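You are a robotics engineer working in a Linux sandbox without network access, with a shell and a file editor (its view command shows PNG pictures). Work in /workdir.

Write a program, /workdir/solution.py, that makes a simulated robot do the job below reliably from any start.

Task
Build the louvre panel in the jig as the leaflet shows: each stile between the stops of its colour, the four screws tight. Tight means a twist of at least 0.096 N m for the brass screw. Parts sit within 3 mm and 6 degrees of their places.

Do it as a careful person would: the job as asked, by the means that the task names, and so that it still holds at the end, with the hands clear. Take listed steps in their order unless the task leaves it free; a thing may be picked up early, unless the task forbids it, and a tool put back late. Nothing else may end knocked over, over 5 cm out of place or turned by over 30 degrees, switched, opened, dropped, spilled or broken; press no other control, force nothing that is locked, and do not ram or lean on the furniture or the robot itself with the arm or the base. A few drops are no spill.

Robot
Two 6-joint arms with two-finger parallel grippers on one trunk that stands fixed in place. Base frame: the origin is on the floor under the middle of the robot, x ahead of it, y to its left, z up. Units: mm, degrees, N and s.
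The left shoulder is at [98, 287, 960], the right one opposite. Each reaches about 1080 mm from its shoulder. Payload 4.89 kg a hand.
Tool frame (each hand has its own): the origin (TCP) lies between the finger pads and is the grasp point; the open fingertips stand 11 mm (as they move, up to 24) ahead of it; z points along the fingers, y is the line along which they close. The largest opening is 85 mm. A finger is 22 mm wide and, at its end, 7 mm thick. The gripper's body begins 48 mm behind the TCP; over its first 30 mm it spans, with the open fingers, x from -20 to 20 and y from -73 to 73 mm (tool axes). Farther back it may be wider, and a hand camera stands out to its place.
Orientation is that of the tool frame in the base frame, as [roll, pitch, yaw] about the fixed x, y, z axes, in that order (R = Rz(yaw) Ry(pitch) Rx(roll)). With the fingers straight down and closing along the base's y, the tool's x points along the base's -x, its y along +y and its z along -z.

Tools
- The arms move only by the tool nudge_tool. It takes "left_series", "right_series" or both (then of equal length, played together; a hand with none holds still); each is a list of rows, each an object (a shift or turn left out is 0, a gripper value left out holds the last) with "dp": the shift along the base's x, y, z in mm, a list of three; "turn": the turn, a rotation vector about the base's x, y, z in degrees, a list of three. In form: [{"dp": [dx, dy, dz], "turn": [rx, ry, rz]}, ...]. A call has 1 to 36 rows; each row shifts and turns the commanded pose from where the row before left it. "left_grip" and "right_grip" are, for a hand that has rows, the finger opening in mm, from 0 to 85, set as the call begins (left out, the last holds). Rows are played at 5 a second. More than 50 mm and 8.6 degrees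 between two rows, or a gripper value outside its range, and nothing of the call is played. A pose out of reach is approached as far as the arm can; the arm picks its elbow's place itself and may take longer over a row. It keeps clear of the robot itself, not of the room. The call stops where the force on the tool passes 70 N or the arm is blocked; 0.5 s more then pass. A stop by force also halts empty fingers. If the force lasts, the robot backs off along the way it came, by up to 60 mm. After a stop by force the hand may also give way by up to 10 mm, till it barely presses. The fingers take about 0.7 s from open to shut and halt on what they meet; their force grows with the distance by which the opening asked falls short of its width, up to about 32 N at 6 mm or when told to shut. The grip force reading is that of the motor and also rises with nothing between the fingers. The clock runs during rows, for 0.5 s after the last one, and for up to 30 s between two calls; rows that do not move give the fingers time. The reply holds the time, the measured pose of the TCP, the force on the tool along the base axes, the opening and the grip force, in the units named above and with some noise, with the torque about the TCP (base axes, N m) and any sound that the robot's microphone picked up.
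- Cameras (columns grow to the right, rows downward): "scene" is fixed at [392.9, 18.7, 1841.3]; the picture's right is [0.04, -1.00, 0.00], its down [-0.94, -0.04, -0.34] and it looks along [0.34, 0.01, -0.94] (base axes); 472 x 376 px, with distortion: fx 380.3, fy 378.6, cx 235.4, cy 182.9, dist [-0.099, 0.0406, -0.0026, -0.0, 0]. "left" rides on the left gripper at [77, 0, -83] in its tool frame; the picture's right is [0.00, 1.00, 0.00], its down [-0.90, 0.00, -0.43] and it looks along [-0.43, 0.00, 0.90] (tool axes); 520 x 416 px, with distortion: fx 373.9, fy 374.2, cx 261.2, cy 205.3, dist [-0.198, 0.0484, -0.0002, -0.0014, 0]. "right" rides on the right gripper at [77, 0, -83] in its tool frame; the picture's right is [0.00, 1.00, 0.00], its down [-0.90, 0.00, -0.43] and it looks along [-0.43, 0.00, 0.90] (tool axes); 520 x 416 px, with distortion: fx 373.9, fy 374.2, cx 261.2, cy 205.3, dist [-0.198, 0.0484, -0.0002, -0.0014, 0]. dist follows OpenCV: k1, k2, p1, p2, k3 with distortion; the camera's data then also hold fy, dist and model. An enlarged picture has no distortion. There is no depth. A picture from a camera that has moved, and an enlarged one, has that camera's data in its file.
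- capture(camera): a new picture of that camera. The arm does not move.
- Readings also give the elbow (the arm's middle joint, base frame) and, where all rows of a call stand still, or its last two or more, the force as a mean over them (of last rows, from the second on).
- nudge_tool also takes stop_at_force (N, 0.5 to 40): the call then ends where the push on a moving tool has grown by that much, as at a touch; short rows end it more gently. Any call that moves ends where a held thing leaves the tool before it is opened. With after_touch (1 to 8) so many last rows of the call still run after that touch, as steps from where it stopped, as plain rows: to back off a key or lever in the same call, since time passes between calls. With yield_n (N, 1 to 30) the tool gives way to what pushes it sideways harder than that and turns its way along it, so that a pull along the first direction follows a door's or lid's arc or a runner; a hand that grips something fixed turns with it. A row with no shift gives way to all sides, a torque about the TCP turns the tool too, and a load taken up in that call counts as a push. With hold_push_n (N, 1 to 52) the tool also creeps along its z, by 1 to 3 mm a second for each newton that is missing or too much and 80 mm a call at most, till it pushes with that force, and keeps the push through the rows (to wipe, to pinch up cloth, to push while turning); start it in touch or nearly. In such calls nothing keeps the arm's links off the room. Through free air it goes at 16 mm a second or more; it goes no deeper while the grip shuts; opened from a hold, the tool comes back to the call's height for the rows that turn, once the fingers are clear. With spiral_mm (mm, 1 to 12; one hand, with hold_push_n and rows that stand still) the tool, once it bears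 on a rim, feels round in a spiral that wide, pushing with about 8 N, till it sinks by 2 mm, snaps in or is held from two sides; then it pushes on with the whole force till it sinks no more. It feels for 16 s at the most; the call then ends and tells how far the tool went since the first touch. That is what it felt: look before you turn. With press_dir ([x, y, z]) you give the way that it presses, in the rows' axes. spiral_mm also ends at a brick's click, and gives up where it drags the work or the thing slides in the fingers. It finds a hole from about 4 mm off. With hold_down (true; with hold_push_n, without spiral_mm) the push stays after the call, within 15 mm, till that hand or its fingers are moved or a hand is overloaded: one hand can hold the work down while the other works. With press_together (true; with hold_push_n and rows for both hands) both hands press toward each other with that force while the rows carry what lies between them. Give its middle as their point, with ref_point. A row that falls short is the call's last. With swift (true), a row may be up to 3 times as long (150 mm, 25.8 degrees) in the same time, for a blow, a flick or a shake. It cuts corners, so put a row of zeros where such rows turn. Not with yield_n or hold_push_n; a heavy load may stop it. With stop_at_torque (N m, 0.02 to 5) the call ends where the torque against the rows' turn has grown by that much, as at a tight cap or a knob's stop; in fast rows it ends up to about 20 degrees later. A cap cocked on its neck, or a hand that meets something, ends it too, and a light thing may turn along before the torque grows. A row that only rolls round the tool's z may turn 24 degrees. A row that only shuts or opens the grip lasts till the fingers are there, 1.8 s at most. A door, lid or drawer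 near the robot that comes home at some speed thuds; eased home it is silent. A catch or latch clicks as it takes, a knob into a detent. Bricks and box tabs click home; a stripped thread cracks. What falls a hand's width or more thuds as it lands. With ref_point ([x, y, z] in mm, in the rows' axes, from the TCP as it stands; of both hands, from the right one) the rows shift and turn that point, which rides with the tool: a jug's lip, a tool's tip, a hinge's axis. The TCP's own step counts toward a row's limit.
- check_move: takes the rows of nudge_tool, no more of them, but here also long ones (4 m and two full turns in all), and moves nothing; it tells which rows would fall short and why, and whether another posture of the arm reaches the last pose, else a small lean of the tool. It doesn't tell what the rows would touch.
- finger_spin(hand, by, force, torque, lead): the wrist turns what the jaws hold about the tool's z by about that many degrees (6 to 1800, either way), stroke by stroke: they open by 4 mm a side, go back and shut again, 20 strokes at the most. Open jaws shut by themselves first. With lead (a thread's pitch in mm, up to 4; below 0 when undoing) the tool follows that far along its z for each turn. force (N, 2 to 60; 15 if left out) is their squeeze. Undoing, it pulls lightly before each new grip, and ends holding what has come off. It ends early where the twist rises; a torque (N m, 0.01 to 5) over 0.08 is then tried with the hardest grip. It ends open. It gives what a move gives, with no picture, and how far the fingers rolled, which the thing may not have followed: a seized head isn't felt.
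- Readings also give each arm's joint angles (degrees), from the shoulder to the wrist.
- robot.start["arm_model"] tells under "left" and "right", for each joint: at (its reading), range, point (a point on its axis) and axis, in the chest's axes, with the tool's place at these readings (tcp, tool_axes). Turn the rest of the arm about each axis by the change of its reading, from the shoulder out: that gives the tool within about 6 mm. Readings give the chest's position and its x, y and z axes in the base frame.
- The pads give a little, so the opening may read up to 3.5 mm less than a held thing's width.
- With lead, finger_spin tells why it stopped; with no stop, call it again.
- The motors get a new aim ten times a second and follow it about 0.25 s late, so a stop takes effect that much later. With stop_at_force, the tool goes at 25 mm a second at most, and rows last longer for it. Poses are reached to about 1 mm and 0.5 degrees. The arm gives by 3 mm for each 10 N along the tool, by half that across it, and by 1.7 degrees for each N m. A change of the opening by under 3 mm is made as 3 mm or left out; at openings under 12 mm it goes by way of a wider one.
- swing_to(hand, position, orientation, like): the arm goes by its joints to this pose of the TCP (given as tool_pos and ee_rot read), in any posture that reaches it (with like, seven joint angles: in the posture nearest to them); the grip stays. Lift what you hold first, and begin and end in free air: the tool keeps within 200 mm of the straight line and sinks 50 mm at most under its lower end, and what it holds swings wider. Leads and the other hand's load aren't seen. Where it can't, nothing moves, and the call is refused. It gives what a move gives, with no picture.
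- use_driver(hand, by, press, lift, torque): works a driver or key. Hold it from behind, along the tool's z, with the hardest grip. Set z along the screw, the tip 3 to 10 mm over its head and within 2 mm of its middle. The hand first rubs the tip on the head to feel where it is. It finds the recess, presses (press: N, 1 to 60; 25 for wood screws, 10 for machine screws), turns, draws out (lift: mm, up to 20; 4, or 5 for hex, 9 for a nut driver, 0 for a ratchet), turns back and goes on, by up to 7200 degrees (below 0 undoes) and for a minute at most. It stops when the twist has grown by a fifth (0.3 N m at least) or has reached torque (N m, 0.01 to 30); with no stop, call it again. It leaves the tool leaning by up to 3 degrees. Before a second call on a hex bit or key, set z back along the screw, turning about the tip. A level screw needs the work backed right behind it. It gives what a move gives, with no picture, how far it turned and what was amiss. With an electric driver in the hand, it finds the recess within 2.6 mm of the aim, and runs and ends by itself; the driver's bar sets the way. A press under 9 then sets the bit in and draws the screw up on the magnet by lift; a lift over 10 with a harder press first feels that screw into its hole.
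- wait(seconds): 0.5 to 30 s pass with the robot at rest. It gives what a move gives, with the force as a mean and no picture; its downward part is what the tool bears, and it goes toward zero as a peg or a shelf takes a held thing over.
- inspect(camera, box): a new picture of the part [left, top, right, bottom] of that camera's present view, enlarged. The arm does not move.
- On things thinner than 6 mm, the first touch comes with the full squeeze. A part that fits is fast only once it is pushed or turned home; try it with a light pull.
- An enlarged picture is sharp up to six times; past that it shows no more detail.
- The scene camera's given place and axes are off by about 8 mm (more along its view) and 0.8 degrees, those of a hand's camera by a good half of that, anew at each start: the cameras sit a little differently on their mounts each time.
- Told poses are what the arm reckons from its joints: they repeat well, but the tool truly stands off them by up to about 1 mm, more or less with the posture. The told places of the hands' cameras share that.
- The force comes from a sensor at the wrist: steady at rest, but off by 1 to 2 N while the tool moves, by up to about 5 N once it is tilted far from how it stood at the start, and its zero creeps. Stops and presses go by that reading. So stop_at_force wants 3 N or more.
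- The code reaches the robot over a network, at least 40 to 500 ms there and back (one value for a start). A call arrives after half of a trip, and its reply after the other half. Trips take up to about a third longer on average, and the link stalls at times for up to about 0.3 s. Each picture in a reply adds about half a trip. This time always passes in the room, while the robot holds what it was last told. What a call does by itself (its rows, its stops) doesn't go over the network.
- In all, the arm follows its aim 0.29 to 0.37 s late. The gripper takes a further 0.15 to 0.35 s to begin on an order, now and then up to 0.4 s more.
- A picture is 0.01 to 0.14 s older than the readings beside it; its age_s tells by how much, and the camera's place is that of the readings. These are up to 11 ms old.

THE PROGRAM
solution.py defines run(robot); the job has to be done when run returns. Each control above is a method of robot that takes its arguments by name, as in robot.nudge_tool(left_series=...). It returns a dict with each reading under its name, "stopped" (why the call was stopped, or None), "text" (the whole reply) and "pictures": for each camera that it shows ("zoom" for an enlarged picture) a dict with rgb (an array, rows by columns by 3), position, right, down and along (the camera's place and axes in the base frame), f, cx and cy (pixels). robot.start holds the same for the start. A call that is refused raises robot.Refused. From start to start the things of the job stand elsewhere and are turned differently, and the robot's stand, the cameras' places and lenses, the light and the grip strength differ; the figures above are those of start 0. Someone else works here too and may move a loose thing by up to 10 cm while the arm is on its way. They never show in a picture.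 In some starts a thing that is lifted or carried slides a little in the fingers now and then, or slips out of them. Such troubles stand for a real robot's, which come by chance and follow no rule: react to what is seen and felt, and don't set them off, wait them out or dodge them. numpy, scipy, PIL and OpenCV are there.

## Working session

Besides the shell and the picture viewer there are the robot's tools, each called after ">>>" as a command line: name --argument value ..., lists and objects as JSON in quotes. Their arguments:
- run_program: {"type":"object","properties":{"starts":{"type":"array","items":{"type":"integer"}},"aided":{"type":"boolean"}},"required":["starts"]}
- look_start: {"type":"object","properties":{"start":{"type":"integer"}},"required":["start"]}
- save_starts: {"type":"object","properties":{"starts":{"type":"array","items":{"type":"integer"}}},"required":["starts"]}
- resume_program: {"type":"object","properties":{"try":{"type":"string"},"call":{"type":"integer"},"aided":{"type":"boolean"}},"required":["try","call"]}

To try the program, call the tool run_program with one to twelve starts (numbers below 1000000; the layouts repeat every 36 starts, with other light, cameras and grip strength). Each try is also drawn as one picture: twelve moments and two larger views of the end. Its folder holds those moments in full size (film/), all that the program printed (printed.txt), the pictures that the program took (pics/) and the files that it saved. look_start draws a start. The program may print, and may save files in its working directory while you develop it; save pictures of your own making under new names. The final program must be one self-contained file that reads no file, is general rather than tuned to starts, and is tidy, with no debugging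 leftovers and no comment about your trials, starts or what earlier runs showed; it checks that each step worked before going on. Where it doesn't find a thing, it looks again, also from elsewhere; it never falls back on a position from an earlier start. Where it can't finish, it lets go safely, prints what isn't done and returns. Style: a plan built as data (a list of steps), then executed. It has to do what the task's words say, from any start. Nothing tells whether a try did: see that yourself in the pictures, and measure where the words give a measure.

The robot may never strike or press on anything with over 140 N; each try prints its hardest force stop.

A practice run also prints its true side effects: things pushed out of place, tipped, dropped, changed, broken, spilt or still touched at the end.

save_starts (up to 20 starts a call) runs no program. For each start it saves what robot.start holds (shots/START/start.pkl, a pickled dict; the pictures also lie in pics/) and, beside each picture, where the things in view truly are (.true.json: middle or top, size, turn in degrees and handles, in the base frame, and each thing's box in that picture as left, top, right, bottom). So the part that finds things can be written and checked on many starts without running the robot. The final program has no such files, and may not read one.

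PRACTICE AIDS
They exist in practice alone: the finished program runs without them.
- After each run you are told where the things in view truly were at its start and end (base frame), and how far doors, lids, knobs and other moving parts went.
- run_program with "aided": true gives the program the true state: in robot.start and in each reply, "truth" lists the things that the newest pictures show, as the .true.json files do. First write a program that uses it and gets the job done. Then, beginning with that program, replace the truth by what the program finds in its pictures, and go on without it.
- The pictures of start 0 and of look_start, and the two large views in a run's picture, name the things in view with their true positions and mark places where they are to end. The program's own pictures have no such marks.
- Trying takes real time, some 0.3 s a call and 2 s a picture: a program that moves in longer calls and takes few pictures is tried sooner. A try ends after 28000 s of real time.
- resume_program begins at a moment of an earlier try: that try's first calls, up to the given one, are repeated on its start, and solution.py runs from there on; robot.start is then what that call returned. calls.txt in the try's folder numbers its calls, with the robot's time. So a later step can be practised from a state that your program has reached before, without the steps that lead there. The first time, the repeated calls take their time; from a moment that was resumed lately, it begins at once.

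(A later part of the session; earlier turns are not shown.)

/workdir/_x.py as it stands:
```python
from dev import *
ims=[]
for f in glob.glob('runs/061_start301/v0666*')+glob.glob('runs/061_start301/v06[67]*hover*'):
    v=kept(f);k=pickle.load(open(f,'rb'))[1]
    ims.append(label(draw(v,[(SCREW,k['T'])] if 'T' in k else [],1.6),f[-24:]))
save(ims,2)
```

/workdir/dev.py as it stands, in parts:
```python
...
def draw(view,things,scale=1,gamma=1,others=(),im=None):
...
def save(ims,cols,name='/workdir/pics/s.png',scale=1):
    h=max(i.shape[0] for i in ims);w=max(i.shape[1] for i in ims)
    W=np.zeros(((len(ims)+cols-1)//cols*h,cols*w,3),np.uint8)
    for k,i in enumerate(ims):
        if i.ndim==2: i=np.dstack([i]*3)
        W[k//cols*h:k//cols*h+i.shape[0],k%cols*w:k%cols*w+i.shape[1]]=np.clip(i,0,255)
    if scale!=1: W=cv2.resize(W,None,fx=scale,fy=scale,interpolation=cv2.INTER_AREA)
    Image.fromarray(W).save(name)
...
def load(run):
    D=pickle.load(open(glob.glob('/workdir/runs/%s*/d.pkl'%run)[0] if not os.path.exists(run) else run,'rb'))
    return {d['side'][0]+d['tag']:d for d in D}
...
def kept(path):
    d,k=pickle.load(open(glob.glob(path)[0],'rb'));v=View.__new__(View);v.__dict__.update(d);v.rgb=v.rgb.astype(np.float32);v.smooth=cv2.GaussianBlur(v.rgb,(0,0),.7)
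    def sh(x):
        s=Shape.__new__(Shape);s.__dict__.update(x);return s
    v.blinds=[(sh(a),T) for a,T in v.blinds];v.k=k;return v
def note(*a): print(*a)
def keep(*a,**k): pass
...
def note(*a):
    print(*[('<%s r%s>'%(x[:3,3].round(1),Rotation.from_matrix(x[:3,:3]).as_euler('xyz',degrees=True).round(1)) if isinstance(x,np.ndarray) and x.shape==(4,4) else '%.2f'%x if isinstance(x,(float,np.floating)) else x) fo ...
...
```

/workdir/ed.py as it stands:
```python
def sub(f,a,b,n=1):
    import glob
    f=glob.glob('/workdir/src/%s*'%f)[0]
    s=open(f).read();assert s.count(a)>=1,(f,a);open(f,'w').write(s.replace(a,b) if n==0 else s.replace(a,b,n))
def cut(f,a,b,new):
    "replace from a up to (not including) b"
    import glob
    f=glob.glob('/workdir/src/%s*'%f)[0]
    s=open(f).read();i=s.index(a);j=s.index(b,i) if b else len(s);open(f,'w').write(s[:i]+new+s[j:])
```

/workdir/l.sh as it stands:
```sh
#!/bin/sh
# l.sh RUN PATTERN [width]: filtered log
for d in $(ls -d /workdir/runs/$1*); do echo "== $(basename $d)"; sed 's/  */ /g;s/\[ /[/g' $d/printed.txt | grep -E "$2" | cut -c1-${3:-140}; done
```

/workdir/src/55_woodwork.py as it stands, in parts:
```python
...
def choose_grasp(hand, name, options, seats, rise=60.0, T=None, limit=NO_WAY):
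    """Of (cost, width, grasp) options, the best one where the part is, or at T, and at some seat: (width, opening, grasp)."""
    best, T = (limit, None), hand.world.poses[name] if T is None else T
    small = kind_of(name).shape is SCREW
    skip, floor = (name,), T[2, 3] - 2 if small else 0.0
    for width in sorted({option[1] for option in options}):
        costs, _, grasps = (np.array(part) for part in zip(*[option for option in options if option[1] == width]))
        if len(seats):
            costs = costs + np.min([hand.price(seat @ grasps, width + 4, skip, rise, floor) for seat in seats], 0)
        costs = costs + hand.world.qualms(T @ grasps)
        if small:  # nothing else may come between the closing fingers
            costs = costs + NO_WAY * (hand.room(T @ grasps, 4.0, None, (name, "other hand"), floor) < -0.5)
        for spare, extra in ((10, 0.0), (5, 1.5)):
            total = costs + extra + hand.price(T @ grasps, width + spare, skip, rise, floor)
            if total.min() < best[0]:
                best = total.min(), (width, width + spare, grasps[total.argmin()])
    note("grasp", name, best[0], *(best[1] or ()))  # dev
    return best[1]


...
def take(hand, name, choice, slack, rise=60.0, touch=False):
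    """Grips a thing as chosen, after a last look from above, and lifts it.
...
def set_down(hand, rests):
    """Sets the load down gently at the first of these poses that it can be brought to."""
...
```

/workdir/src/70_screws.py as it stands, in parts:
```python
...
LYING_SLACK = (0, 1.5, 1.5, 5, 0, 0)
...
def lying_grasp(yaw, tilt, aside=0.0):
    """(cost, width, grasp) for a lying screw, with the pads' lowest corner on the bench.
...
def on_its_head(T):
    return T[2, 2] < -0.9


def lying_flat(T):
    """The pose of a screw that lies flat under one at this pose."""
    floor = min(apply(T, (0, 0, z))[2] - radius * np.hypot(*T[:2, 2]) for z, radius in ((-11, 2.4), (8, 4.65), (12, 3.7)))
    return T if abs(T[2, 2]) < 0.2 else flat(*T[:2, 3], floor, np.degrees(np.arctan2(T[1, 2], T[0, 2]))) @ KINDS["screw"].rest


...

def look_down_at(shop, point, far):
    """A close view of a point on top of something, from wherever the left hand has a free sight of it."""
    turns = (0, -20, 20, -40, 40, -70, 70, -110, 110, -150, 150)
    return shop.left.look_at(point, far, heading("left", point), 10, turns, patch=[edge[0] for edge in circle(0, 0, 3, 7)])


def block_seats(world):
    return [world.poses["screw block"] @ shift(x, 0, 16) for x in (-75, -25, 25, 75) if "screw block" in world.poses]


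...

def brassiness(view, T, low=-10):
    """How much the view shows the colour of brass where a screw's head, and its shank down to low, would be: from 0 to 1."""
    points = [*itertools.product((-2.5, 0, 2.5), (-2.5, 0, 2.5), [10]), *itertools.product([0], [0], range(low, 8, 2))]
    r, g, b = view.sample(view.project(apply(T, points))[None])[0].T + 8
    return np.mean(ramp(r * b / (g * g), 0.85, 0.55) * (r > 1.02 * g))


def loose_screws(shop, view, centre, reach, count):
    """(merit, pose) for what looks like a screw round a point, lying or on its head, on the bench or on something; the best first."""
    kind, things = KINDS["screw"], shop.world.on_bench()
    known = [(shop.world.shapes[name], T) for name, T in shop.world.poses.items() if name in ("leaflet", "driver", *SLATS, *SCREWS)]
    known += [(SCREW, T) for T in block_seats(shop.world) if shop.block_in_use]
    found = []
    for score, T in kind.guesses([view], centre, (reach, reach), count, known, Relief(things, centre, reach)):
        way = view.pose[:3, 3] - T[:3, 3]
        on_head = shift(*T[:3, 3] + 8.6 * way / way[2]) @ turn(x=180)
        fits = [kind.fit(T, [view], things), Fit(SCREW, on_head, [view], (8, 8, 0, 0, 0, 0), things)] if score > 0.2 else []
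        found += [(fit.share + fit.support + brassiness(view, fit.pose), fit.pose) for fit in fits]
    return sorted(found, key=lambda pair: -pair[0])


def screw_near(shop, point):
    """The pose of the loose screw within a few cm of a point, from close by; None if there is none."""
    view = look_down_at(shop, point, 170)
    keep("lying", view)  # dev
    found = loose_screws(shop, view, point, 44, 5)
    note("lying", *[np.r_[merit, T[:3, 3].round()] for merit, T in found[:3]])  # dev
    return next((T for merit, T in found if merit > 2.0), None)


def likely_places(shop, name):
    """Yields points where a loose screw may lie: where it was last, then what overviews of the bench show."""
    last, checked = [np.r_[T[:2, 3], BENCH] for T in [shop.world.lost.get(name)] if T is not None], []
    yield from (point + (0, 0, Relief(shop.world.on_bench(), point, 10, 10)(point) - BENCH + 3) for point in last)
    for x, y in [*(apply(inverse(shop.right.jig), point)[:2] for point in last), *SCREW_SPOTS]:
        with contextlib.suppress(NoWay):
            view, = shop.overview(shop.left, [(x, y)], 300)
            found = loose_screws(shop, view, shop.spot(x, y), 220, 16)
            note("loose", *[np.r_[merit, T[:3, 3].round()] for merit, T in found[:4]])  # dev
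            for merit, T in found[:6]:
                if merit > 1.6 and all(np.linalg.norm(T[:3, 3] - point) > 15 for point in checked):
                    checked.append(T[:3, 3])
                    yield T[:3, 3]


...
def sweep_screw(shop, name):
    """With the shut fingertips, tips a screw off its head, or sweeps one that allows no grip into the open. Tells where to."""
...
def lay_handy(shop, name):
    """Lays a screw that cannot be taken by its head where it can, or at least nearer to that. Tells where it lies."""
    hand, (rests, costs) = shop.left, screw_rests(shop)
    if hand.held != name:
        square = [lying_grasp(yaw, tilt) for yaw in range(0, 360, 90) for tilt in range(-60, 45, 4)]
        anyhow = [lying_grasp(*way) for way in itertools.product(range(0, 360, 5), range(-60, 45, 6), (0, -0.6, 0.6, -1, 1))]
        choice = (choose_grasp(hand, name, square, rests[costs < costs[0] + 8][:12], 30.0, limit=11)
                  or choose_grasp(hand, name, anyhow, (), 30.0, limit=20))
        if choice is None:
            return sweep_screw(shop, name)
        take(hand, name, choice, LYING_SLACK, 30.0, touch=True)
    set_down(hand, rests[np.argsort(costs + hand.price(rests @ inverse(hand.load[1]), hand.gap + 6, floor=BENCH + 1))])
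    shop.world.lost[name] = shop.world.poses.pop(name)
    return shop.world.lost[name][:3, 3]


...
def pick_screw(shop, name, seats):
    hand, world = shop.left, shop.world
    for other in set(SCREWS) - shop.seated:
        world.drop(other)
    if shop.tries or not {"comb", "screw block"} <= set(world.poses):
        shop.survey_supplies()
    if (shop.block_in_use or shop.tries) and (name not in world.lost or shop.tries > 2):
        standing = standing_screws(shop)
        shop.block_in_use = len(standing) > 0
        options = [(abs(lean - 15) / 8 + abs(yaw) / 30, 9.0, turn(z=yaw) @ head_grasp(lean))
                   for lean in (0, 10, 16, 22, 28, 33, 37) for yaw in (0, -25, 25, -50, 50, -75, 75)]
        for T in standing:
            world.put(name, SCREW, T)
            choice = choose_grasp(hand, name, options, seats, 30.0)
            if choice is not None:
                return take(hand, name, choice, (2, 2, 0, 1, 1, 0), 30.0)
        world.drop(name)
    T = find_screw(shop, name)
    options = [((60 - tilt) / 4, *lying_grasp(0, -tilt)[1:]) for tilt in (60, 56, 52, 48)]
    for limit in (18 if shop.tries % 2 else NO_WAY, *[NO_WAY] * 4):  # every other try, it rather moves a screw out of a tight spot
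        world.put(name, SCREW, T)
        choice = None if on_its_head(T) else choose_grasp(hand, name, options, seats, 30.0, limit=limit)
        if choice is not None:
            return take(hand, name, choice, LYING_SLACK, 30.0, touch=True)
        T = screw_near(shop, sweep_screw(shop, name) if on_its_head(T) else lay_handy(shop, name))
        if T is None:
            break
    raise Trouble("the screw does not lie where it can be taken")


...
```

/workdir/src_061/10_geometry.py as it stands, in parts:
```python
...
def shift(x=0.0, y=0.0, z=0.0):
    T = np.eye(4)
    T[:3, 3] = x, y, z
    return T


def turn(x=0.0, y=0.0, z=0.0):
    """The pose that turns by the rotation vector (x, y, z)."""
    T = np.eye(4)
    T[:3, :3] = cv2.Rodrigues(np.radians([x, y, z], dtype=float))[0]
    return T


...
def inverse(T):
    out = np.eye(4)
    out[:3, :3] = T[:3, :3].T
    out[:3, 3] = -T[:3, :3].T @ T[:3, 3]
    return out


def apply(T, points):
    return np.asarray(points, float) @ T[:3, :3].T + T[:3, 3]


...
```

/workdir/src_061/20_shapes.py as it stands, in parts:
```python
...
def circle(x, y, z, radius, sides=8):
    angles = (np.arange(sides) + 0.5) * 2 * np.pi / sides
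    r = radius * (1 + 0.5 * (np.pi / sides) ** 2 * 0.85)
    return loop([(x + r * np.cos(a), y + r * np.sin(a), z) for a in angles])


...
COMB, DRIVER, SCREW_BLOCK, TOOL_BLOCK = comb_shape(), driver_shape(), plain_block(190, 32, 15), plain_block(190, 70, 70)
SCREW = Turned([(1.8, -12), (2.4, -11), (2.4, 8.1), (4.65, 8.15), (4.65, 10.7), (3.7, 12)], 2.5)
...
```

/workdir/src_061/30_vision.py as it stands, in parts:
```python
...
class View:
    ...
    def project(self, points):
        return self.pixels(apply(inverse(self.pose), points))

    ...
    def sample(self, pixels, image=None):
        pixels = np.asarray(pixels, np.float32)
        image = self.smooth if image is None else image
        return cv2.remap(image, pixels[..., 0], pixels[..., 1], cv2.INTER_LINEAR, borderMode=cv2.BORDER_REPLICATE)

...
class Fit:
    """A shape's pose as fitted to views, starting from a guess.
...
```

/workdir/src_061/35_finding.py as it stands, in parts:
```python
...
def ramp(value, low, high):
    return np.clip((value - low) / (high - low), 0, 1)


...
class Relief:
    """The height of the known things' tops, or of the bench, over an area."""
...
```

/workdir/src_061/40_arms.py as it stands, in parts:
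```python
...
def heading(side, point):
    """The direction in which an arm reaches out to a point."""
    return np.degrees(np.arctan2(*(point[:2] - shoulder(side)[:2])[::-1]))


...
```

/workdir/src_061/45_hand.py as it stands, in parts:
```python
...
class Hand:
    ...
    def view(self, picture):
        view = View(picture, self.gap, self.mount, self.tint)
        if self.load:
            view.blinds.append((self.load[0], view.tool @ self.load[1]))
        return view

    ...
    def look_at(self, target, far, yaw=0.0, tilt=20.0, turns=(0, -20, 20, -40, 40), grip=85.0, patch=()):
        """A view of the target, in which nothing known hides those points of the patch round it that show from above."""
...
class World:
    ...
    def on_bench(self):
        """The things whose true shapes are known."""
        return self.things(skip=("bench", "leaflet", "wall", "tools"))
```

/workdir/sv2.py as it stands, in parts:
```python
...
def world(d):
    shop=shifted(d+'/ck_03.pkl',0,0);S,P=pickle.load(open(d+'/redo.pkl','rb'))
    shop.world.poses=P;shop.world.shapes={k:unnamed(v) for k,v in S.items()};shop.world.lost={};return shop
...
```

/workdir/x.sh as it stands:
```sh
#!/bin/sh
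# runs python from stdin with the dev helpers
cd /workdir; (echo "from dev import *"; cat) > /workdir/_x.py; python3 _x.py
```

```bash
cd /workdir && python3 - <<'E'
from ed import *
cut('70','def brassiness','def loose_screws','''def brass_in(colours):
    r, g, b = (colours[..., k] + 8 for k in range(3))
    return ramp(r * b / (g * g), 0.85, 0.55) * (r > 1.02 * g)


def brassiness(view, T, low=-10):
    """How much the view shows the colour of brass where a screw's head, and its shank down to low, would be: from 0 to 1."""
    points = [*itertools.product((-2.5, 0, 2.5), (-2.5, 0, 2.5), [10]), *itertools.product([0], [0], range(low, 8, 2))]
    return np.mean(brass_in(view.sample(view.project(apply(T, points))[None])))


''')
cut('70','def screw_near','def likely_places','''def propped_screw(views, point, things):
    """(merit, pose) for a screw that leans anyhow close to a point, from views from several sides."""
    turns = np.array([turn(z=yaw) @ turn(y=dip) for dip in (20, 40, 60, 85) for yaw in range(0, 360, 20)])
    spots = point + np.array([*itertools.product(range(-14, 15, 2), range(-14, 15, 2), range(-8, 13, 2))])
    lines = (spots[:, None, None] + turns[:, None, :3, 2] * np.arange(-10, 11, 4)[:, None]).reshape(len(spots), -1, 3)
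    scores = sum(view.sample(view.project(lines), cv2.GaussianBlur(brass_in(view.smooth), (0, 0), 3)) for view in views)
    scores = scores.reshape(len(spots), len(turns), -1).sum(2)
    fits = [Fit(SCREW, shift(*spots[scores[:, k].argmax()]) @ turns[k] @ turn(x=flip), views, (2, 2, 3, 10, 10, 0), things)
            for k in np.argsort(-scores.max(0))[:3] for flip in (0, 180)]
    merits = [fit.share + fit.support + min(brassiness(view, fit.pose) for view in views) for fit in fits]
    return max(merits), fits[np.argmax(merits)].pose


def screw_near(shop, point):
    """The pose of the loose screw within a few cm of a point, from close by; None if there is none."""
    views = [look_down_at(shop, point, 170)]
    keep("lying", views[0])  # dev
    found = loose_screws(shop, views[0], point, 44, 5)
    note("lying", *[np.r_[merit, brassiness(views[0], T), T[:3, 3].round()] for merit, T in found[:3]])  # dev
    merit, T = found[0] if found else (0.0, None)
    if found and brassiness(views[0], T) > 0.4 and (merit < 2.6 or on_its_head(T)):
        for side in (-1, 1):
            with contextlib.suppress(NoWay):
                views.append(look_down_at(shop, T[:3, 3], 170, side))
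                keep("propped", views[-1], T=T)  # dev
        things = shop.world.on_bench()
        fit = Fit(SCREW, T, views, (2, 2, 0, 0, 0, 0) if on_its_head(T) else LYING_SLACK, things)
        merit, T = fit.share + fit.support + min(brassiness(view, fit.pose) for view in views), fit.pose
        other = propped_screw(views, T[:3, 3], things)
        note("PROPPED", len(views), merit, *other)  # dev
        if len(views) > 1 and other[0] > merit + 0.25:
            merit, T = other
    return T if merit > 1.9 else None


''')
cut('70','def look_down_at','def block_seats','''def look_down_at(shop, point, far, side=0):
    """A close view of a point on top of something, from wherever the left hand has a free sight of it; if asked, from a side."""
    turns = (0, -20, 20, -40, 40) if side else (0, -20, 20, -40, 40, -70, 70, -110, 110, -150, 150)
    patch = [edge[0] for edge in circle(0, 0, 3, 7)]
    return shop.left.look_at(point, far, heading("left", point) + 80 * side, 30 if side else 10, turns, patch=patch)


''')
sub('70','''        square = [lying_grasp(yaw''','''        level = inverse(shop.world.poses[name]) @ lying_flat(shop.world.poses[name])
        square = [lying_grasp(yaw''')
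sub('70','''        choice = (choose_grasp(hand, name, square,''','''        square, anyhow = ([(cost, width, level @ grasp) for cost, width, grasp in options] for options in (square, anyhow))
        choice = (choose_grasp(hand, name, square,''')
E
sed -n '/^def lay_handy/,/^def held_by/p' src/70_screws.py
./x.sh <<'E'
vs=[kept(glob.glob('runs/061_start308/v%04d*lying*'%n)[0]) for n in (684,733)]
W=world_at if 0 else None
d=pickle.load(open('runs/061_start308/ck_19.pkl','rb'));P=d['poses'];things=[(SCREW_BLOCK,P['screw block']),(COMB,P['comb'])]
t=time.time();m,T=propped_screw(vs,np.array([921,156,743.]),things);print(m,T[:3,3],T[:3,2],time.time()-t,lying_flat(T)[:3,3])
ims=[]
for v in vs:
    p=(v.project(T[:3,3])*4).astype(int);ims.append(draw(v,[(SCREW,T)],4)[p[1]-150:p[1]+150,p[0]-150:p[0]+150])
    b=cv2.resize(brass_in(v.smooth)*255,None,fx=4,fy=4);ims.append(b[p[1]-150:p[1]+150,p[0]-150:p[0]+150])
save(ims,4)
E
```

```text
def lay_handy(shop, name):
    """Lays a screw that cannot be taken by its head where it can, or at least nearer to that. Tells where it lies."""
    hand, (rests, costs) = shop.left, screw_rests(shop)
    if hand.held != name:
        level = inverse(shop.world.poses[name]) @ lying_flat(shop.world.poses[name])
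        square = [lying_grasp(yaw, tilt) for yaw in range(0, 360, 90) for tilt in range(-60, 45, 4)]
        anyhow = [lying_grasp(*way) for way in itertools.product(range(0, 360, 5), range(-60, 45, 6), (0, -0.6, 0.6, -1, 1))]
        square, anyhow = ([(cost, width, level @ grasp) for cost, width, grasp in options] for options in (square, anyhow))
        choice = (choose_grasp(hand, name, square, rests[costs < costs[0] + 8][:12], 30.0, limit=11)
                  or choose_grasp(hand, name, anyhow, (), 30.0, limit=20))
        if choice is None:
            return sweep_screw(shop, name)
        take(hand, name, choice, LYING_SLACK, 30.0, touch=True)
    set_down(hand, rests[np.argsort(costs + hand.price(rests @ inverse(hand.load[1]), hand.gap + 6, floor=BENCH + 1))])
    shop.world.lost[name] = shop.world.poses.pop(name)
    return shop.world.lost[name][:3, 3]


def held_by_head(hand):
2.4245225631966973 [930.29 152.7  748.59] [-0.1   0.24  0.96] 0.31859540939331055 [930.29 152.7  740.75]
```

View /workdir/pics/s.png

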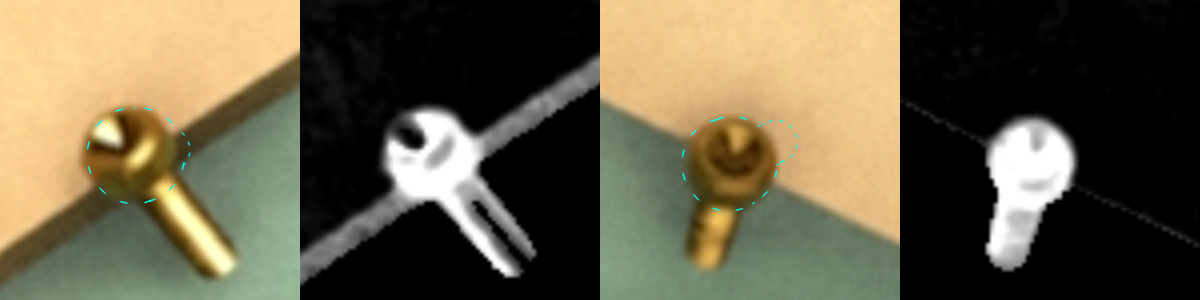

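```bash
cd /workdir && python3 - <<'E'
from ed import *
cut('70','def propped_screw','def screw_near','''def merit_of(fit, views):
    """How much a fit looks like a screw: from 0 to 3."""
    return fit.share + fit.support + np.mean([brassiness(view, fit.pose) for view in views])


def propped_screw(views, point, things):
    """The fit of a screw that leans anyhow close to a point, in views from several sides."""
    turns = np.array([turn(z=yaw) @ turn(y=dip) for dip in (25, 45, 65, 85) for yaw in range(0, 360, 20)])
    spots = point + np.array([*itertools.product(range(-14, 15, 2), range(-14, 15, 2), range(-8, 13, 2))])
    lines, scores = spots[:, None, None] + turns[:, None, :3, 2] * np.arange(-10, 11, 4)[:, None], 0.0
    for view in views:
        pixels = view.project(lines)
        brass = view.sample(pixels.reshape(len(spots), -1, 2), cv2.GaussianBlur(brass_in(view.smooth), (0, 0), 3))
        scores += (brass.reshape(pixels.shape[:3]).mean(2) - 0.3) * (10 + np.linalg.norm(pixels[:, :, 0] - pixels[:, :, -1], axis=2))
    fits = [Fit(SCREW, shift(*spots[scores[:, k].argmax()]) @ turns[k] @ turn(x=flip), views, (2, 2, 3, 10, 10, 0), things)
            for k in np.argsort(-scores.max(0))[:6] for flip in (0, 180)]
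    return max(fits, key=lambda fit: fit.score)


''')
sub('70','''        found += [(fit.share + fit.support + brassiness(view, fit.pose), fit.pose) for fit in fits]
''','''        found += [(merit_of(fit, [view]), fit.pose) for fit in fits]
''')
cut('70','''        fit = Fit(SCREW, T, views, (2, 2, 0''','''    return T if merit''','''        fit = Fit(SCREW, T, views, (2, 2, 0, 0, 0, 0) if on_its_head(T) else LYING_SLACK, things)
        other = propped_screw(views, T[:3, 3], things) if len(views) > 1 else fit
        note("PROPPED", len(views), fit.score, merit_of(fit, views), other.score, merit_of(other, views), other.pose)  # dev
        fit = other if other.score > fit.score + 0.2 * abs(other.score) else fit
        merit, T = merit_of(fit, views), fit.pose
''')
sub('70','''        take(hand, name, choice, LYING_SLACK, 30.0, touch=True)
    set_down''','''        take(hand, name, choice, LYING_SLACK, 30.0, touch=True)
        hand.load = SCREW, hand.load[1] @ level
    set_down''')
E
./x.sh <<'E'
vs=[kept(glob.glob('runs/061_start308/v%04d*lying*'%n)[0]) for n in (684,733)]
d=pickle.load(open('runs/061_start308/ck_19.pkl','rb'));P=d['poses'];things=[(SCREW_BLOCK,P['screw block']),(COMB,P['comb'])]
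for p in ([928,155,752.],[921,156,743.]):
  f=propped_screw(vs,np.array(p),things);T=f.pose;print(merit_of(f,vs),f.score,T[:3,3],T[:3,2],lying_flat(T)[:3,3])
ims=[]
for v in vs:
    p=(v.project(T[:3,3])*4).astype(int);ims.append(draw(v,[(SCREW,T)],4)[p[1]-150:p[1]+150,p[0]-150:p[0]+150])
save(ims,4)
E
```

```text
1.7777298726032993 6.440628314562005 [924.36 157.3  750.32] [ 0.58 -0.22  0.78] [924.36 157.3  743.62]
1.7666565612994614 5.644467159593788 [927.46 154.58 743.13] [ 0.71 -0.1   0.69] [927.46 154.58 737.17]
```

View /workdir/pics/s.png

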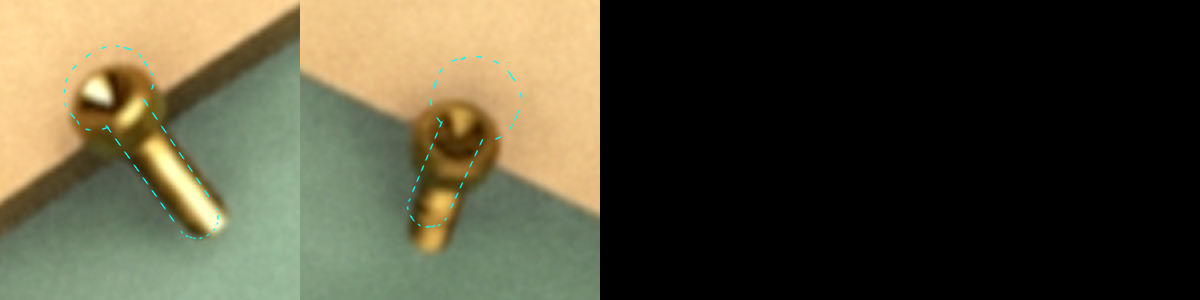

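```bash
cd /workdir && python3 - <<'E'
from ed import *
cut('70','def propped_screw','def screw_near','''def propped_screw(views, point, things):
    """The fit of a screw close to a point that has one end on the ground and leans on something."""
    turns = np.array([turn(z=yaw) @ turn(y=dip) for dip in (24, 36, 48, 60, 72) for yaw in range(0, 360, 12)])
    feet = point + np.array([*itertools.product(np.arange(-21, 22, 1.5), np.arange(-21, 22, 1.5), [0])])
    feet[:, 2] = Relief(things, point, 24)(feet) + 3.5
    lines, scores = feet[:, None, None] + turns[:, None, :3, 2] * np.arange(0, 21, 5)[:, None], 0.0
    for view in views:
        pixels = view.project(lines)
        brass = view.sample(pixels.reshape(len(feet), -1, 2), cv2.GaussianBlur(brass_in(view.smooth), (0, 0), 3))
        scores += (brass.reshape(pixels.shape[:3]).mean(2) - 0.3) * (10 + np.linalg.norm(pixels[:, :, 0] - pixels[:, :, -1], axis=2))
    fits = [Fit(SCREW, shift(*lines[scores[:, k].argmax(), k, 2]) @ turns[k] @ turn(x=flip), views, (1.5, 2, 2, 8, 8, 0), things)
            for k in np.argsort(-scores.max(0))[:10] for flip in (0, 180)]
    return max(fits, key=lambda fit: fit.score)


''')
E
./x.sh <<'E'
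vs=[kept(glob.glob('runs/061_start308/v%04d*lying*'%n)[0]) for n in (684,733)]
d=pickle.load(open('runs/061_start308/ck_19.pkl','rb'));P=d['poses'];things=[(SCREW_BLOCK,P['screw block']),(COMB,P['comb'])]
print([v.pose[:3,3] for v in vs])
for p in ([928,155,752.],[921,156,743.]):
 for V in (vs[:1],vs[1:],vs):
  t=time.time();f=propped_screw(V,np.array(p),things);T=f.pose;print(round(merit_of(f,V),2),round(f.score,1),T[:3,3],T[:3,2],lying_flat(T)[:3,3],round(time.time()-t,1))
ims=[]
for v in vs:
    p=(v.project(T[:3,3])*4).astype(int);ims.append(draw(v,[(SCREW,T)],4)[p[1]-150:p[1]+150,p[0]-150:p[0]+150])
save(ims,4)
E
```

```text
[array([897.15, 170.25, 907.9 ]), array([942.25, 157.8 , 908.41])]
2.25 10.8 [924.94 156.02 750.78] [ 0.52 -0.04  0.85] [924.94 156.02 743.53] 0.3
2.48 9.3 [924.36 155.09 751.19] [ 0.55 -0.01  0.83] [924.36 155.09 744.09] 0.2
2.03 8.3 [924.59 155.64 750.71] [ 0.54 -0.01  0.84] [924.59 155.64 743.56] 0.4
1.96 3.9 [925.56 156.14 751.88] [ 0.4  -0.02  0.91] [925.56 156.14 744.25] 0.2
2.61 11.0 [924.38 154.94 751.27] [ 0.55 -0.03  0.83] [924.38 154.94 744.19] 0.2
2.01 8.1 [924.54 155.64 750.88] [ 0.54 -0.01  0.84] [924.54 155.64 743.73] 0.5
```

View /workdir/pics/s.png

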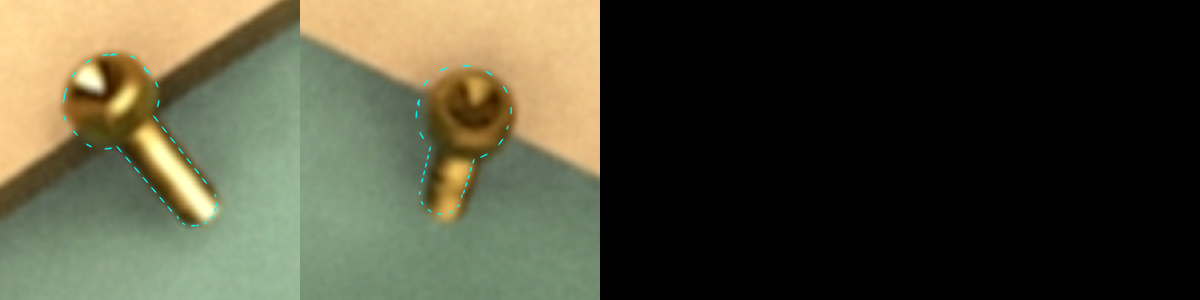

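```bash
cd /workdir && python3 - <<'E'
from ed import *
cut('70','def merit_of','def propped_screw','''def agreement(T, views, things):
    """How many edges a screw at about this pose explains in these views, and how much it looks like one, from 0 to 3."""
    fits = [Fit(SCREW, T, [view], (0.8, 0.8, 0.8, 2, 2, 0), things) for view in views]
    return np.mean([(fit.score, fit.share + fit.support + brassiness(view, fit.pose)) for fit, view in zip(fits, views)], 0)


''')
sub('70','''        found += [(merit_of(fit, [view]), fit.pose) for fit in fits]
''','''        found += [(fit.share + fit.support + brassiness(view, fit.pose), fit.pose) for fit in fits]
''')
sub('70','''"""The fit of a screw close to a point that has one end on the ground and leans on something."""''','''"""Likely poses for a screw close to a point that has one end on the ground and leans on something."""''')
sub('70','def propped_screw(','def propped_poses(')
cut('70','''    fits = [Fit(SCREW, shift(*lines''','def screw_near','''    guesses = [shift(*lines[scores[:, k].argmax(), k, 2]) @ turns[k] for k in np.argsort(-scores.max(0))[:8]]
    return [Fit(SCREW, T @ turn(x=flip), views, (1.5, 2, 2, 8, 8, 0), things).pose for T in guesses for flip in (0, 180)]


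''')
cut('70','''        things = shop.world.on_bench()
        fit = Fit(SCREW, T, views, (2, 2, 0''','''    return T if merit''','''        poses = [T, *propped_poses(views, T[:3, 3], shop.world.on_bench())]
        edges, merits = np.transpose([agreement(pose, views, shop.world.on_bench()) for pose in poses])
        best = edges.argmax() if edges.max() > edges[0] + 2 else 0
        note("PROPPED", len(views), edges[0], merits[0], edges.max(), merits[edges.argmax()], poses[best])  # dev
        merit, T = merits[best] if best else merit, poses[best]
''')
cut('70','''        level = inverse(shop.world''','''    set_down(hand, rests[np''','''        T = lying_flat(shop.world.poses[name])
        square = [lying_grasp(yaw, tilt) for yaw in range(0, 360, 90) for tilt in range(-60, 45, 4)]
        anyhow = [lying_grasp(*way) for way in itertools.product(range(0, 360, 5), range(-60, 45, 6), (0, -0.6, 0.6, -1, 1))]
        choice = (choose_grasp(hand, name, square, rests[costs < costs[0] + 8][:12], 30.0, T, 11)
                  or choose_grasp(hand, name, anyhow, (), 30.0, T, 20))
        if choice is None:
            return sweep_screw(shop, name)
        level = inverse(shop.world.poses[name]) @ T
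        take(hand, name, (*choice[:2], level @ choice[2]), LYING_SLACK, 30.0, touch=True)
        hand.load = SCREW, hand.load[1] @ level
''')
sub('70','choice = None if on_its_head(T) else choose_grasp','choice = None if T[2, 2] < 0 else choose_grasp')
sub('55','T[2, 3] - 2 if small else 0.0','lying_flat(T)[2, 3] - 2 if small else 0.0')
sub('70','if merit > 1.6 and all(','if (merit > 1.6 or brassiness(view, T) > 0.55) and all(')
E
cat src/80_driver.py; ls /tmp/blk*; ./l.sh 061_start310 'standing|hole|straight|STANDS|TROUBLE|screw down' 130 | head -40
```

```text
# ---------------------------------------------------------------- the electric driver
# It runs while it is pushed onto a screw, until its clutch clicks. The left hand holds it at a slant, to reach the far screws.

AIM_OFFSETS = [(0, 0, 0), (0, 0, 0), (1, 0, 0), (-1, 0, 0), (0, 1, 0), (0, -1, 0)]  # try by try
BLOCK_SLACK = (3, 3, 0, 0, 0, 2)


def driver_seats(shop, name):
    """The driver's poses with its tip on a screw's head."""
    head = apply(shop.world.poses[name], (0, 0, 12))
    return facing(head, head[2] + BIT, range(0, 360, 15))


def pick_driver(shop):
    hand, world = shop.left, shop.world
    if shop.tries or not {"driver", "tool block"} <= set(world.poses):
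        shop.survey_supplies()
    if not {"driver", "tool block"} <= set(world.poses):
        raise Trouble("the electric driver and its block are not to be seen")
    T = world.poses["driver"]
    view = hand.look_at(apply(T, (0, 0, -30)), 200, heading("left", T[:3, 3]), 35)
    keep("pre driver", view, T=T)  # dev
    if not world.refit("driver", [view], (4, 4, 0.5, 0.5, 0.5, 4)):
        raise Trouble("the electric driver is not where it was")
    world.refit("tool block", [view], BLOCK_SLACK)
    shop.driver_yaw = yaw_of(T) + (yaw_of(world.poses["tool block"]) - yaw_of(T) + 45) % 90 - 45
    options = [(abs(lean - 46) / 4 + flip % 180 / 45, 42.0, turn(z=flip) @ shift(z=-24) @ turn(y=-lean) @ FINGERS_DOWN)
               for flip in range(0, 360, 90) for lean in (42, 46, 50, 54)]
    seats = [above(seat, 2) for seat in driver_seats(shop, SCREWS[0])]
    take(hand, "driver", choose_grasp(hand, "driver", options, seats, 50.0), (2, 2, 0.3, 0.3, 0.3, 2), 50.0)
    hand.line(above(hand.aim, 36), 12)


def check_driver(shop):
    """The left camera sees the driver's body but not its tip, so as a rule only a large slide is taken from its view."""
    hand = shop.left
    load, across = hand.load, np.abs(hand.load[1][1, :2])  # the driver is held fast along this direction, and free to swing about it
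    check_load(hand, hand.look(), (*(4 - 3 * across), 6, *(1 + 7 * across), 1))
    x, y, z = apply(inverse(load[1]) @ hand.load[1], (0, 0, -BIT))
    if np.hypot(x, y) < 12 and abs(z + BIT) < 3.5 and shop.tries % 3 < 2:
        hand.load = load


def find_tip(views, guess):
    """The fit of the bit's end. Its edges mirror what is behind them, so it also has to stand out from what lies either side."""
    def contrast(view, T):
        across = unit(np.cross(T[:3, 2], T[:3, 3] - view.pose[:3, 3]))
        spots = apply(T, [(0, 0, z) for z in range(6, 61, 2)])[:, None] + np.outer([-4.6, -1.6, 0, 1.6, 4.6], across)
        colours = view.sample(view.project(spots))
        return np.sqrt(np.linalg.norm(colours[:, 1:4, None] - colours[:, None, ::4], axis=3).min(2)).mean()

    fits = [Fit(TIP, guess @ shift(x, y), views, (4, 4, 3, 1, 1, 0)) for x, y in itertools.product(range(-14, 15, 7), repeat=2)]
    return max(fits, key=lambda fit: fit.share * np.prod([contrast(view, fit.pose) for view in views]) / (30 + distance(guess, fit.pose)[0]))


def sight_screw(shop, name):
    """The way from the bit's tip to the screw's head, as the right camera sees the two from two sides.

    This also shows how far the driver has swung in the fingers."""
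    left, world = shop.left, shop.world
    screw, guess = world.poses[name], left.pose @ left.load[1] @ shift(z=-BIT)
    views = [shop.right.look_at(apply(screw, (0, 0, 22)), 200, yaw, 50, (0, -15, 15)) for yaw in (25, 95)]
    [keep("sight", view, T=guess @ shift(z=BIT), screw=screw) for view in views]  # dev
    tip = find_tip(views, guess)
    guesses = [screw, *(above(screw, z - screw[2, 3]) for z in np.linspace(DRIVEN, STARTED, 4) if shop.tries)]
    head = max((Fit(SCREW, T, views, (2.5, 2.5, 2.5, 1, 1, 0), world.things(skip=(name,))) for T in guesses), key=lambda fit: fit.score)
    note("sight", tip.share, (inverse(guess) @ tip.pose)[:3, 3], tip.spread, head.share, difference(screw, head.pose)[0])  # dev
    if min(tip.share, head.share) < 0.5:
        raise Trouble("the bit and the screw are not to be seen")
    if abs(head.pose[2, 3] - screw[2, 3]) > 2:
        screw[2, 3] = np.clip(head.pose[2, 3], DRIVEN, STARTED)
    thought, seen = apply(inverse(left.pose), [guess[:3, 3], tip.pose[:3, 3] + difference(head.pose, screw)[0]])
    left.load = DRIVER, moved(np.eye(4), dr=np.degrees(np.cross(unit(thought), unit(seen)))) @ left.load[1]
    return apply(head.pose, (0, 0, 12)) - tip.pose[:3, 3]


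def aim_driver(shop, name):
    """Brings the bit over a screw and sights it. Tells the hand's pose that sets the tip on the screw's head."""
    hand, seats = shop.left, driver_seats(shop, name)
    seats.sort(key=lambda T: (T @ inverse(hand.load[1]))[:3, 2] @ (shoulder("left") - T[:3, 3]))  # the straightest wrist first
    seat = seats[best_seat(hand, [above(seat, 2) for seat in seats], 20.0)]
    hand.travel(above(seat, 22) @ inverse(hand.load[1]))
    check_driver(shop)
    hand.settle(above(seat, 16) @ inverse(hand.load[1]))
    return moved(hand.pose, sight_screw(shop, name))


def hold_bead(shop, name):
    """Sets the right hand's shut fingertips on the bead, beside a screw and the driver."""
    hand = shop.right
    x, y, _ = apply(inverse(hand.jig), shop.world.poses[name][:3, 3])
    options = [(abs(apart - 60) / 10 + abs(lean - 40) / 8 + abs(yaw - 90) / 15,
                hand.jig @ flat(90 * np.sign(x), y - apart, 44, yaw) @ turn(z=flip) @ grasp_pose(0, 0, 0, tilt, 0))
               for apart in (50, 80) if y - apart > -128 for lean in (24, 32, 40, 50, 60) for yaw in range(30, 121, 15)
               for flip, tilt in ((0, lean), (180, -lean))]
    costs, poses = (np.array(part) for part in zip(*options))
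    room = hand.room(shift(z=25) @ poses, 0.0)
    costs += hand.price(shift(z=6) @ poses, 0.0, rise=20.0) + np.maximum(22 - room, 0) + NO_WAY * (room < 8)
    note("hold", costs.min(), room[costs.argmin()], poses[costs.argmin()])  # dev
    if costs.min() < NO_WAY:
        hand.travel(above(poses[costs.argmin()], 20), 0.0)
        if not hand.slide((0, 0, -16), 5.0):
            hand.slide((0, 0, -9), 4.0, 1.0)
        hand.line(above(hand.aim, -1))
        note("holding", hand.force, np.r_[difference(poses[costs.argmin()], hand.pose)])  # dev


def withdraw(shop, name, idle):
    """Draws the bit out. It clings to the screw, so the twist is taken off it and the other hand holds the work down."""
    hand = shop.left
    try:
        hold_bead(shop, name)
    finally:
        hand.rest()
        for _ in range(3):
            twist = hand.torque[2] - idle
            note("twist", twist, hand.force, hand.torque, hand.pose)  # dev
            if abs(twist) < 0.08:
                break
            hand.play([moved(hand.aim, dr=(0, 0, np.round(9 * twist) / 2))] * 2)
        hand.line(above(hand.aim, 14), 2)
        hand.line(above(hand.aim, 18), 9)
        hand.aim = hand.pose
        note("out", hand.force, hand.pose, hand.reply["right_ft_force"])  # dev
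    shop.right.line(above(shop.right.aim, 20), 10)
    shop.park(shop.right)


def tighten(shop, name):
    hand, world = shop.left, shop.world
    shop.park(shop.right)
    if hand.held != "driver":
        pick_driver(shop)
    goal = moved(aim_driver(shop, name), AIM_OFFSETS[shop.tries % len(AIM_OFFSETS)])
    hand.line(above(goal, 6), 6)
    hand.settle(above(goal, 6))
    hand.slide((0, 0, -10), 4.0, 1.0)
    idle, height, clicked = hand.torque[2], np.inf, False
    while height - hand.pose[2, 3] > 0.5 and not clicked and abs(hand.torque[2] - idle) < 0.3:
        height = hand.pose[2, 3]
        hand.play([hand.aim] * 15, hold_push_n=10, press_dir=[0, 0, -1])
        clicked = "click" in str(hand.reply.get("heard"))
        note("drive", hand.force, hand.torque - (0, 0, idle), np.r_[difference(goal, hand.pose)], hand.gap)  # dev
    tight = clicked or abs(hand.torque[2] - idle) > 0.15
    sunk = apply(hand.pose @ hand.load[1], (0, 0, -BIT))[2] - 10
    world.poses[name][2, 3] = np.clip(sunk, DRIVEN, STARTED)
    note("SUNK", name, tight, sunk)  # dev
    withdraw(shop, name, idle)
    if not tight or sunk > DRIVEN + 3:
        raise Trouble("the screw has not been driven home")


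def put_driver_back(shop):
    hand, world = shop.left, shop.world
    if hand.held != "driver":
        return
    if shop.tries:
        spot = apply(world.poses["tool block"], (0, 0, 70))
        if not world.refit("tool block", [hand.look_at(spot, 280, heading("left", spot), 45)], BLOCK_SLACK):
            raise Trouble("the tool block is not where it was")
    if shop.tries % 2:
        aim_driver(shop, SCREWS[-1])
    shop.park(shop.right)
    home = flat(*apply(world.poses["tool block"], (HOLDER, 0, 6.5 + BIT)), shop.driver_yaw)
    hand.travel(above(home, 85) @ inverse(hand.load[1]))
    check_driver(shop)
    for dx, dy in WIDE_SEARCH:
        goal = home @ shift(3 * dx, 3 * dy) @ inverse(hand.load[1])
        hand.settle(above(goal, 72))
        hand.slide((0, 0, -18), 5.0, 1.0)
        for _ in range(4):  # once in the socket, the bit may rub
            if 3 < hand.pose[2, 3] - goal[2, 3] < 60:
                hand.slide((0, 0, goal[2, 3] + 1 - hand.pose[2, 3]), 10.0, 2.0)
        short = hand.pose[2, 3] - goal[2, 3]
        note("BACK", dx, dy, hand.force, hand.torque, np.r_[difference(goal, hand.pose)])  # dev
        if short < 6:
            return leave(hand, 70.0)
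        hand.line(above(hand.aim, 72 - short), 10)
    raise Trouble("the driver does not go into its place")
/tmp/blk.pkl
/tmp/blk.py
/tmp/blk2.pkl
/tmp/blk2.py
/tmp/blk3.py
/tmp/blk4.py
== 061_start310
[571 1058] hole 1.00 0.23 [-0.17 0.24 -0. ]
[574 1064] standing [0.71 0.69 1. 1. ]
[588 1084] hole 1.00 0.40 [1.34 -1. 0. ]
[591 1090] screw down 0 0 [-2.5 -0.3 2.5] [-0.09 0.21 -0.5 -0.12 0.31 -0.1 ]
[595 1094] STANDS screw 1 1.00 0.97 [0.35 -0.45 0.21] 0.23
[596 1095] DONE 15 stand screw 1 in its hole tries 0 cpu 38.57
[599 1102] hole 1.00 0.49 [-5.78 0.17 -0. ]
[606 1122] straightened [-1. -1.8 -0.5] [15.66 0.14 1.13 -0.1 0.1 -0.23]
[612 1136] standing [0.02 0.58 1. 1. ]
[626 1158] hole 1.00 0.22 [-5.97 0.15 -0. ]
[630 1166] hole 1.00 0.31 [1.51 -0.28 0. ]
[634 1173] screw down 0 0 [-0.7 -0.8 2. ] [-0.24 0.57 1.11 0.06 -0.28 -0.03]
[638 1177] STANDS screw 2 0.98 0.92 [1.78 0.44 0.76] 0.53
[639 1179] DONE 16 stand screw 2 in its hole tries 0 cpu 42.39
[642 1184] hole 1.00 0.25 [-0.28 0.91 -0. ]
[645 1189] standing [0.02 0.2 1. 1. ]
[657 1209] hole 1.00 0.28 [0.09 -1.51 -0. ]
[660 1215] screw down 0 0 [-1.5 0.4 3.6] [0.2 0.44 -0.37 -0.09 -0.01 -0.1 ]
[664 1218] STANDS screw 3 0.63 0.93 [0.4 -0.24 0.08] 0.25
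[665 1220] DONE 17 stand screw 3 in its hole tries 0 cpu 43.51
[668 1224] hole 1.00 0.39 [2.12 -1.02 0. ]
[671 1228] standing [0.04 0.2 0.67 1. ]
stand screw 4 in its hole: the screw 4 does not show where it was
[676 1233] TROUBLE stand screw 4 in its hole the screw 4 does not show where it was None None
[682 1242] STANDS screw 4 0.23 0.00 [-0.31 0.85 -0.02] 0.30
[682 1242] hole 1.00 0.40 [2.04 -1.21 0. ]
[694 1261] standing [0.04 0.2 0.49 1. ]
stand screw 4 in its hole: the screw 4 does not show where it was
[699 1267] TROUBLE stand screw 4 in its hole the screw 4 does not show where it was None None
[705 1275] STANDS screw 4 0.07 0.00 [-0.38 0.96 -0.03] 0.33
[705 1275] hole 1.00 0.40 [2.09 -1.03 0. ]
[717 1294] standing [0.02 0.2 0.47 1. ]
stand screw 4 in its hole: the screw 4 does not show where it was
[722 1299] TROUBLE stand screw 4 in its hole the screw 4 does not show where it was None None
[728 1307] STANDS screw 4 0.27 0.00 [-0.92 0.7 -0.05] 0.35
[728 1307] hole 1.00 0.41 [2.26 -1.13 0. ]
[735 1328] straightened [0.9 -1.4 -1.4] [-16.74 0.23 0.53 -0.1 0. -0.03]
[750 1351] standing [0.02 0.2 0.64 1. ]
stand screw 4 in its hole: the screw 4 does not show where it was
```

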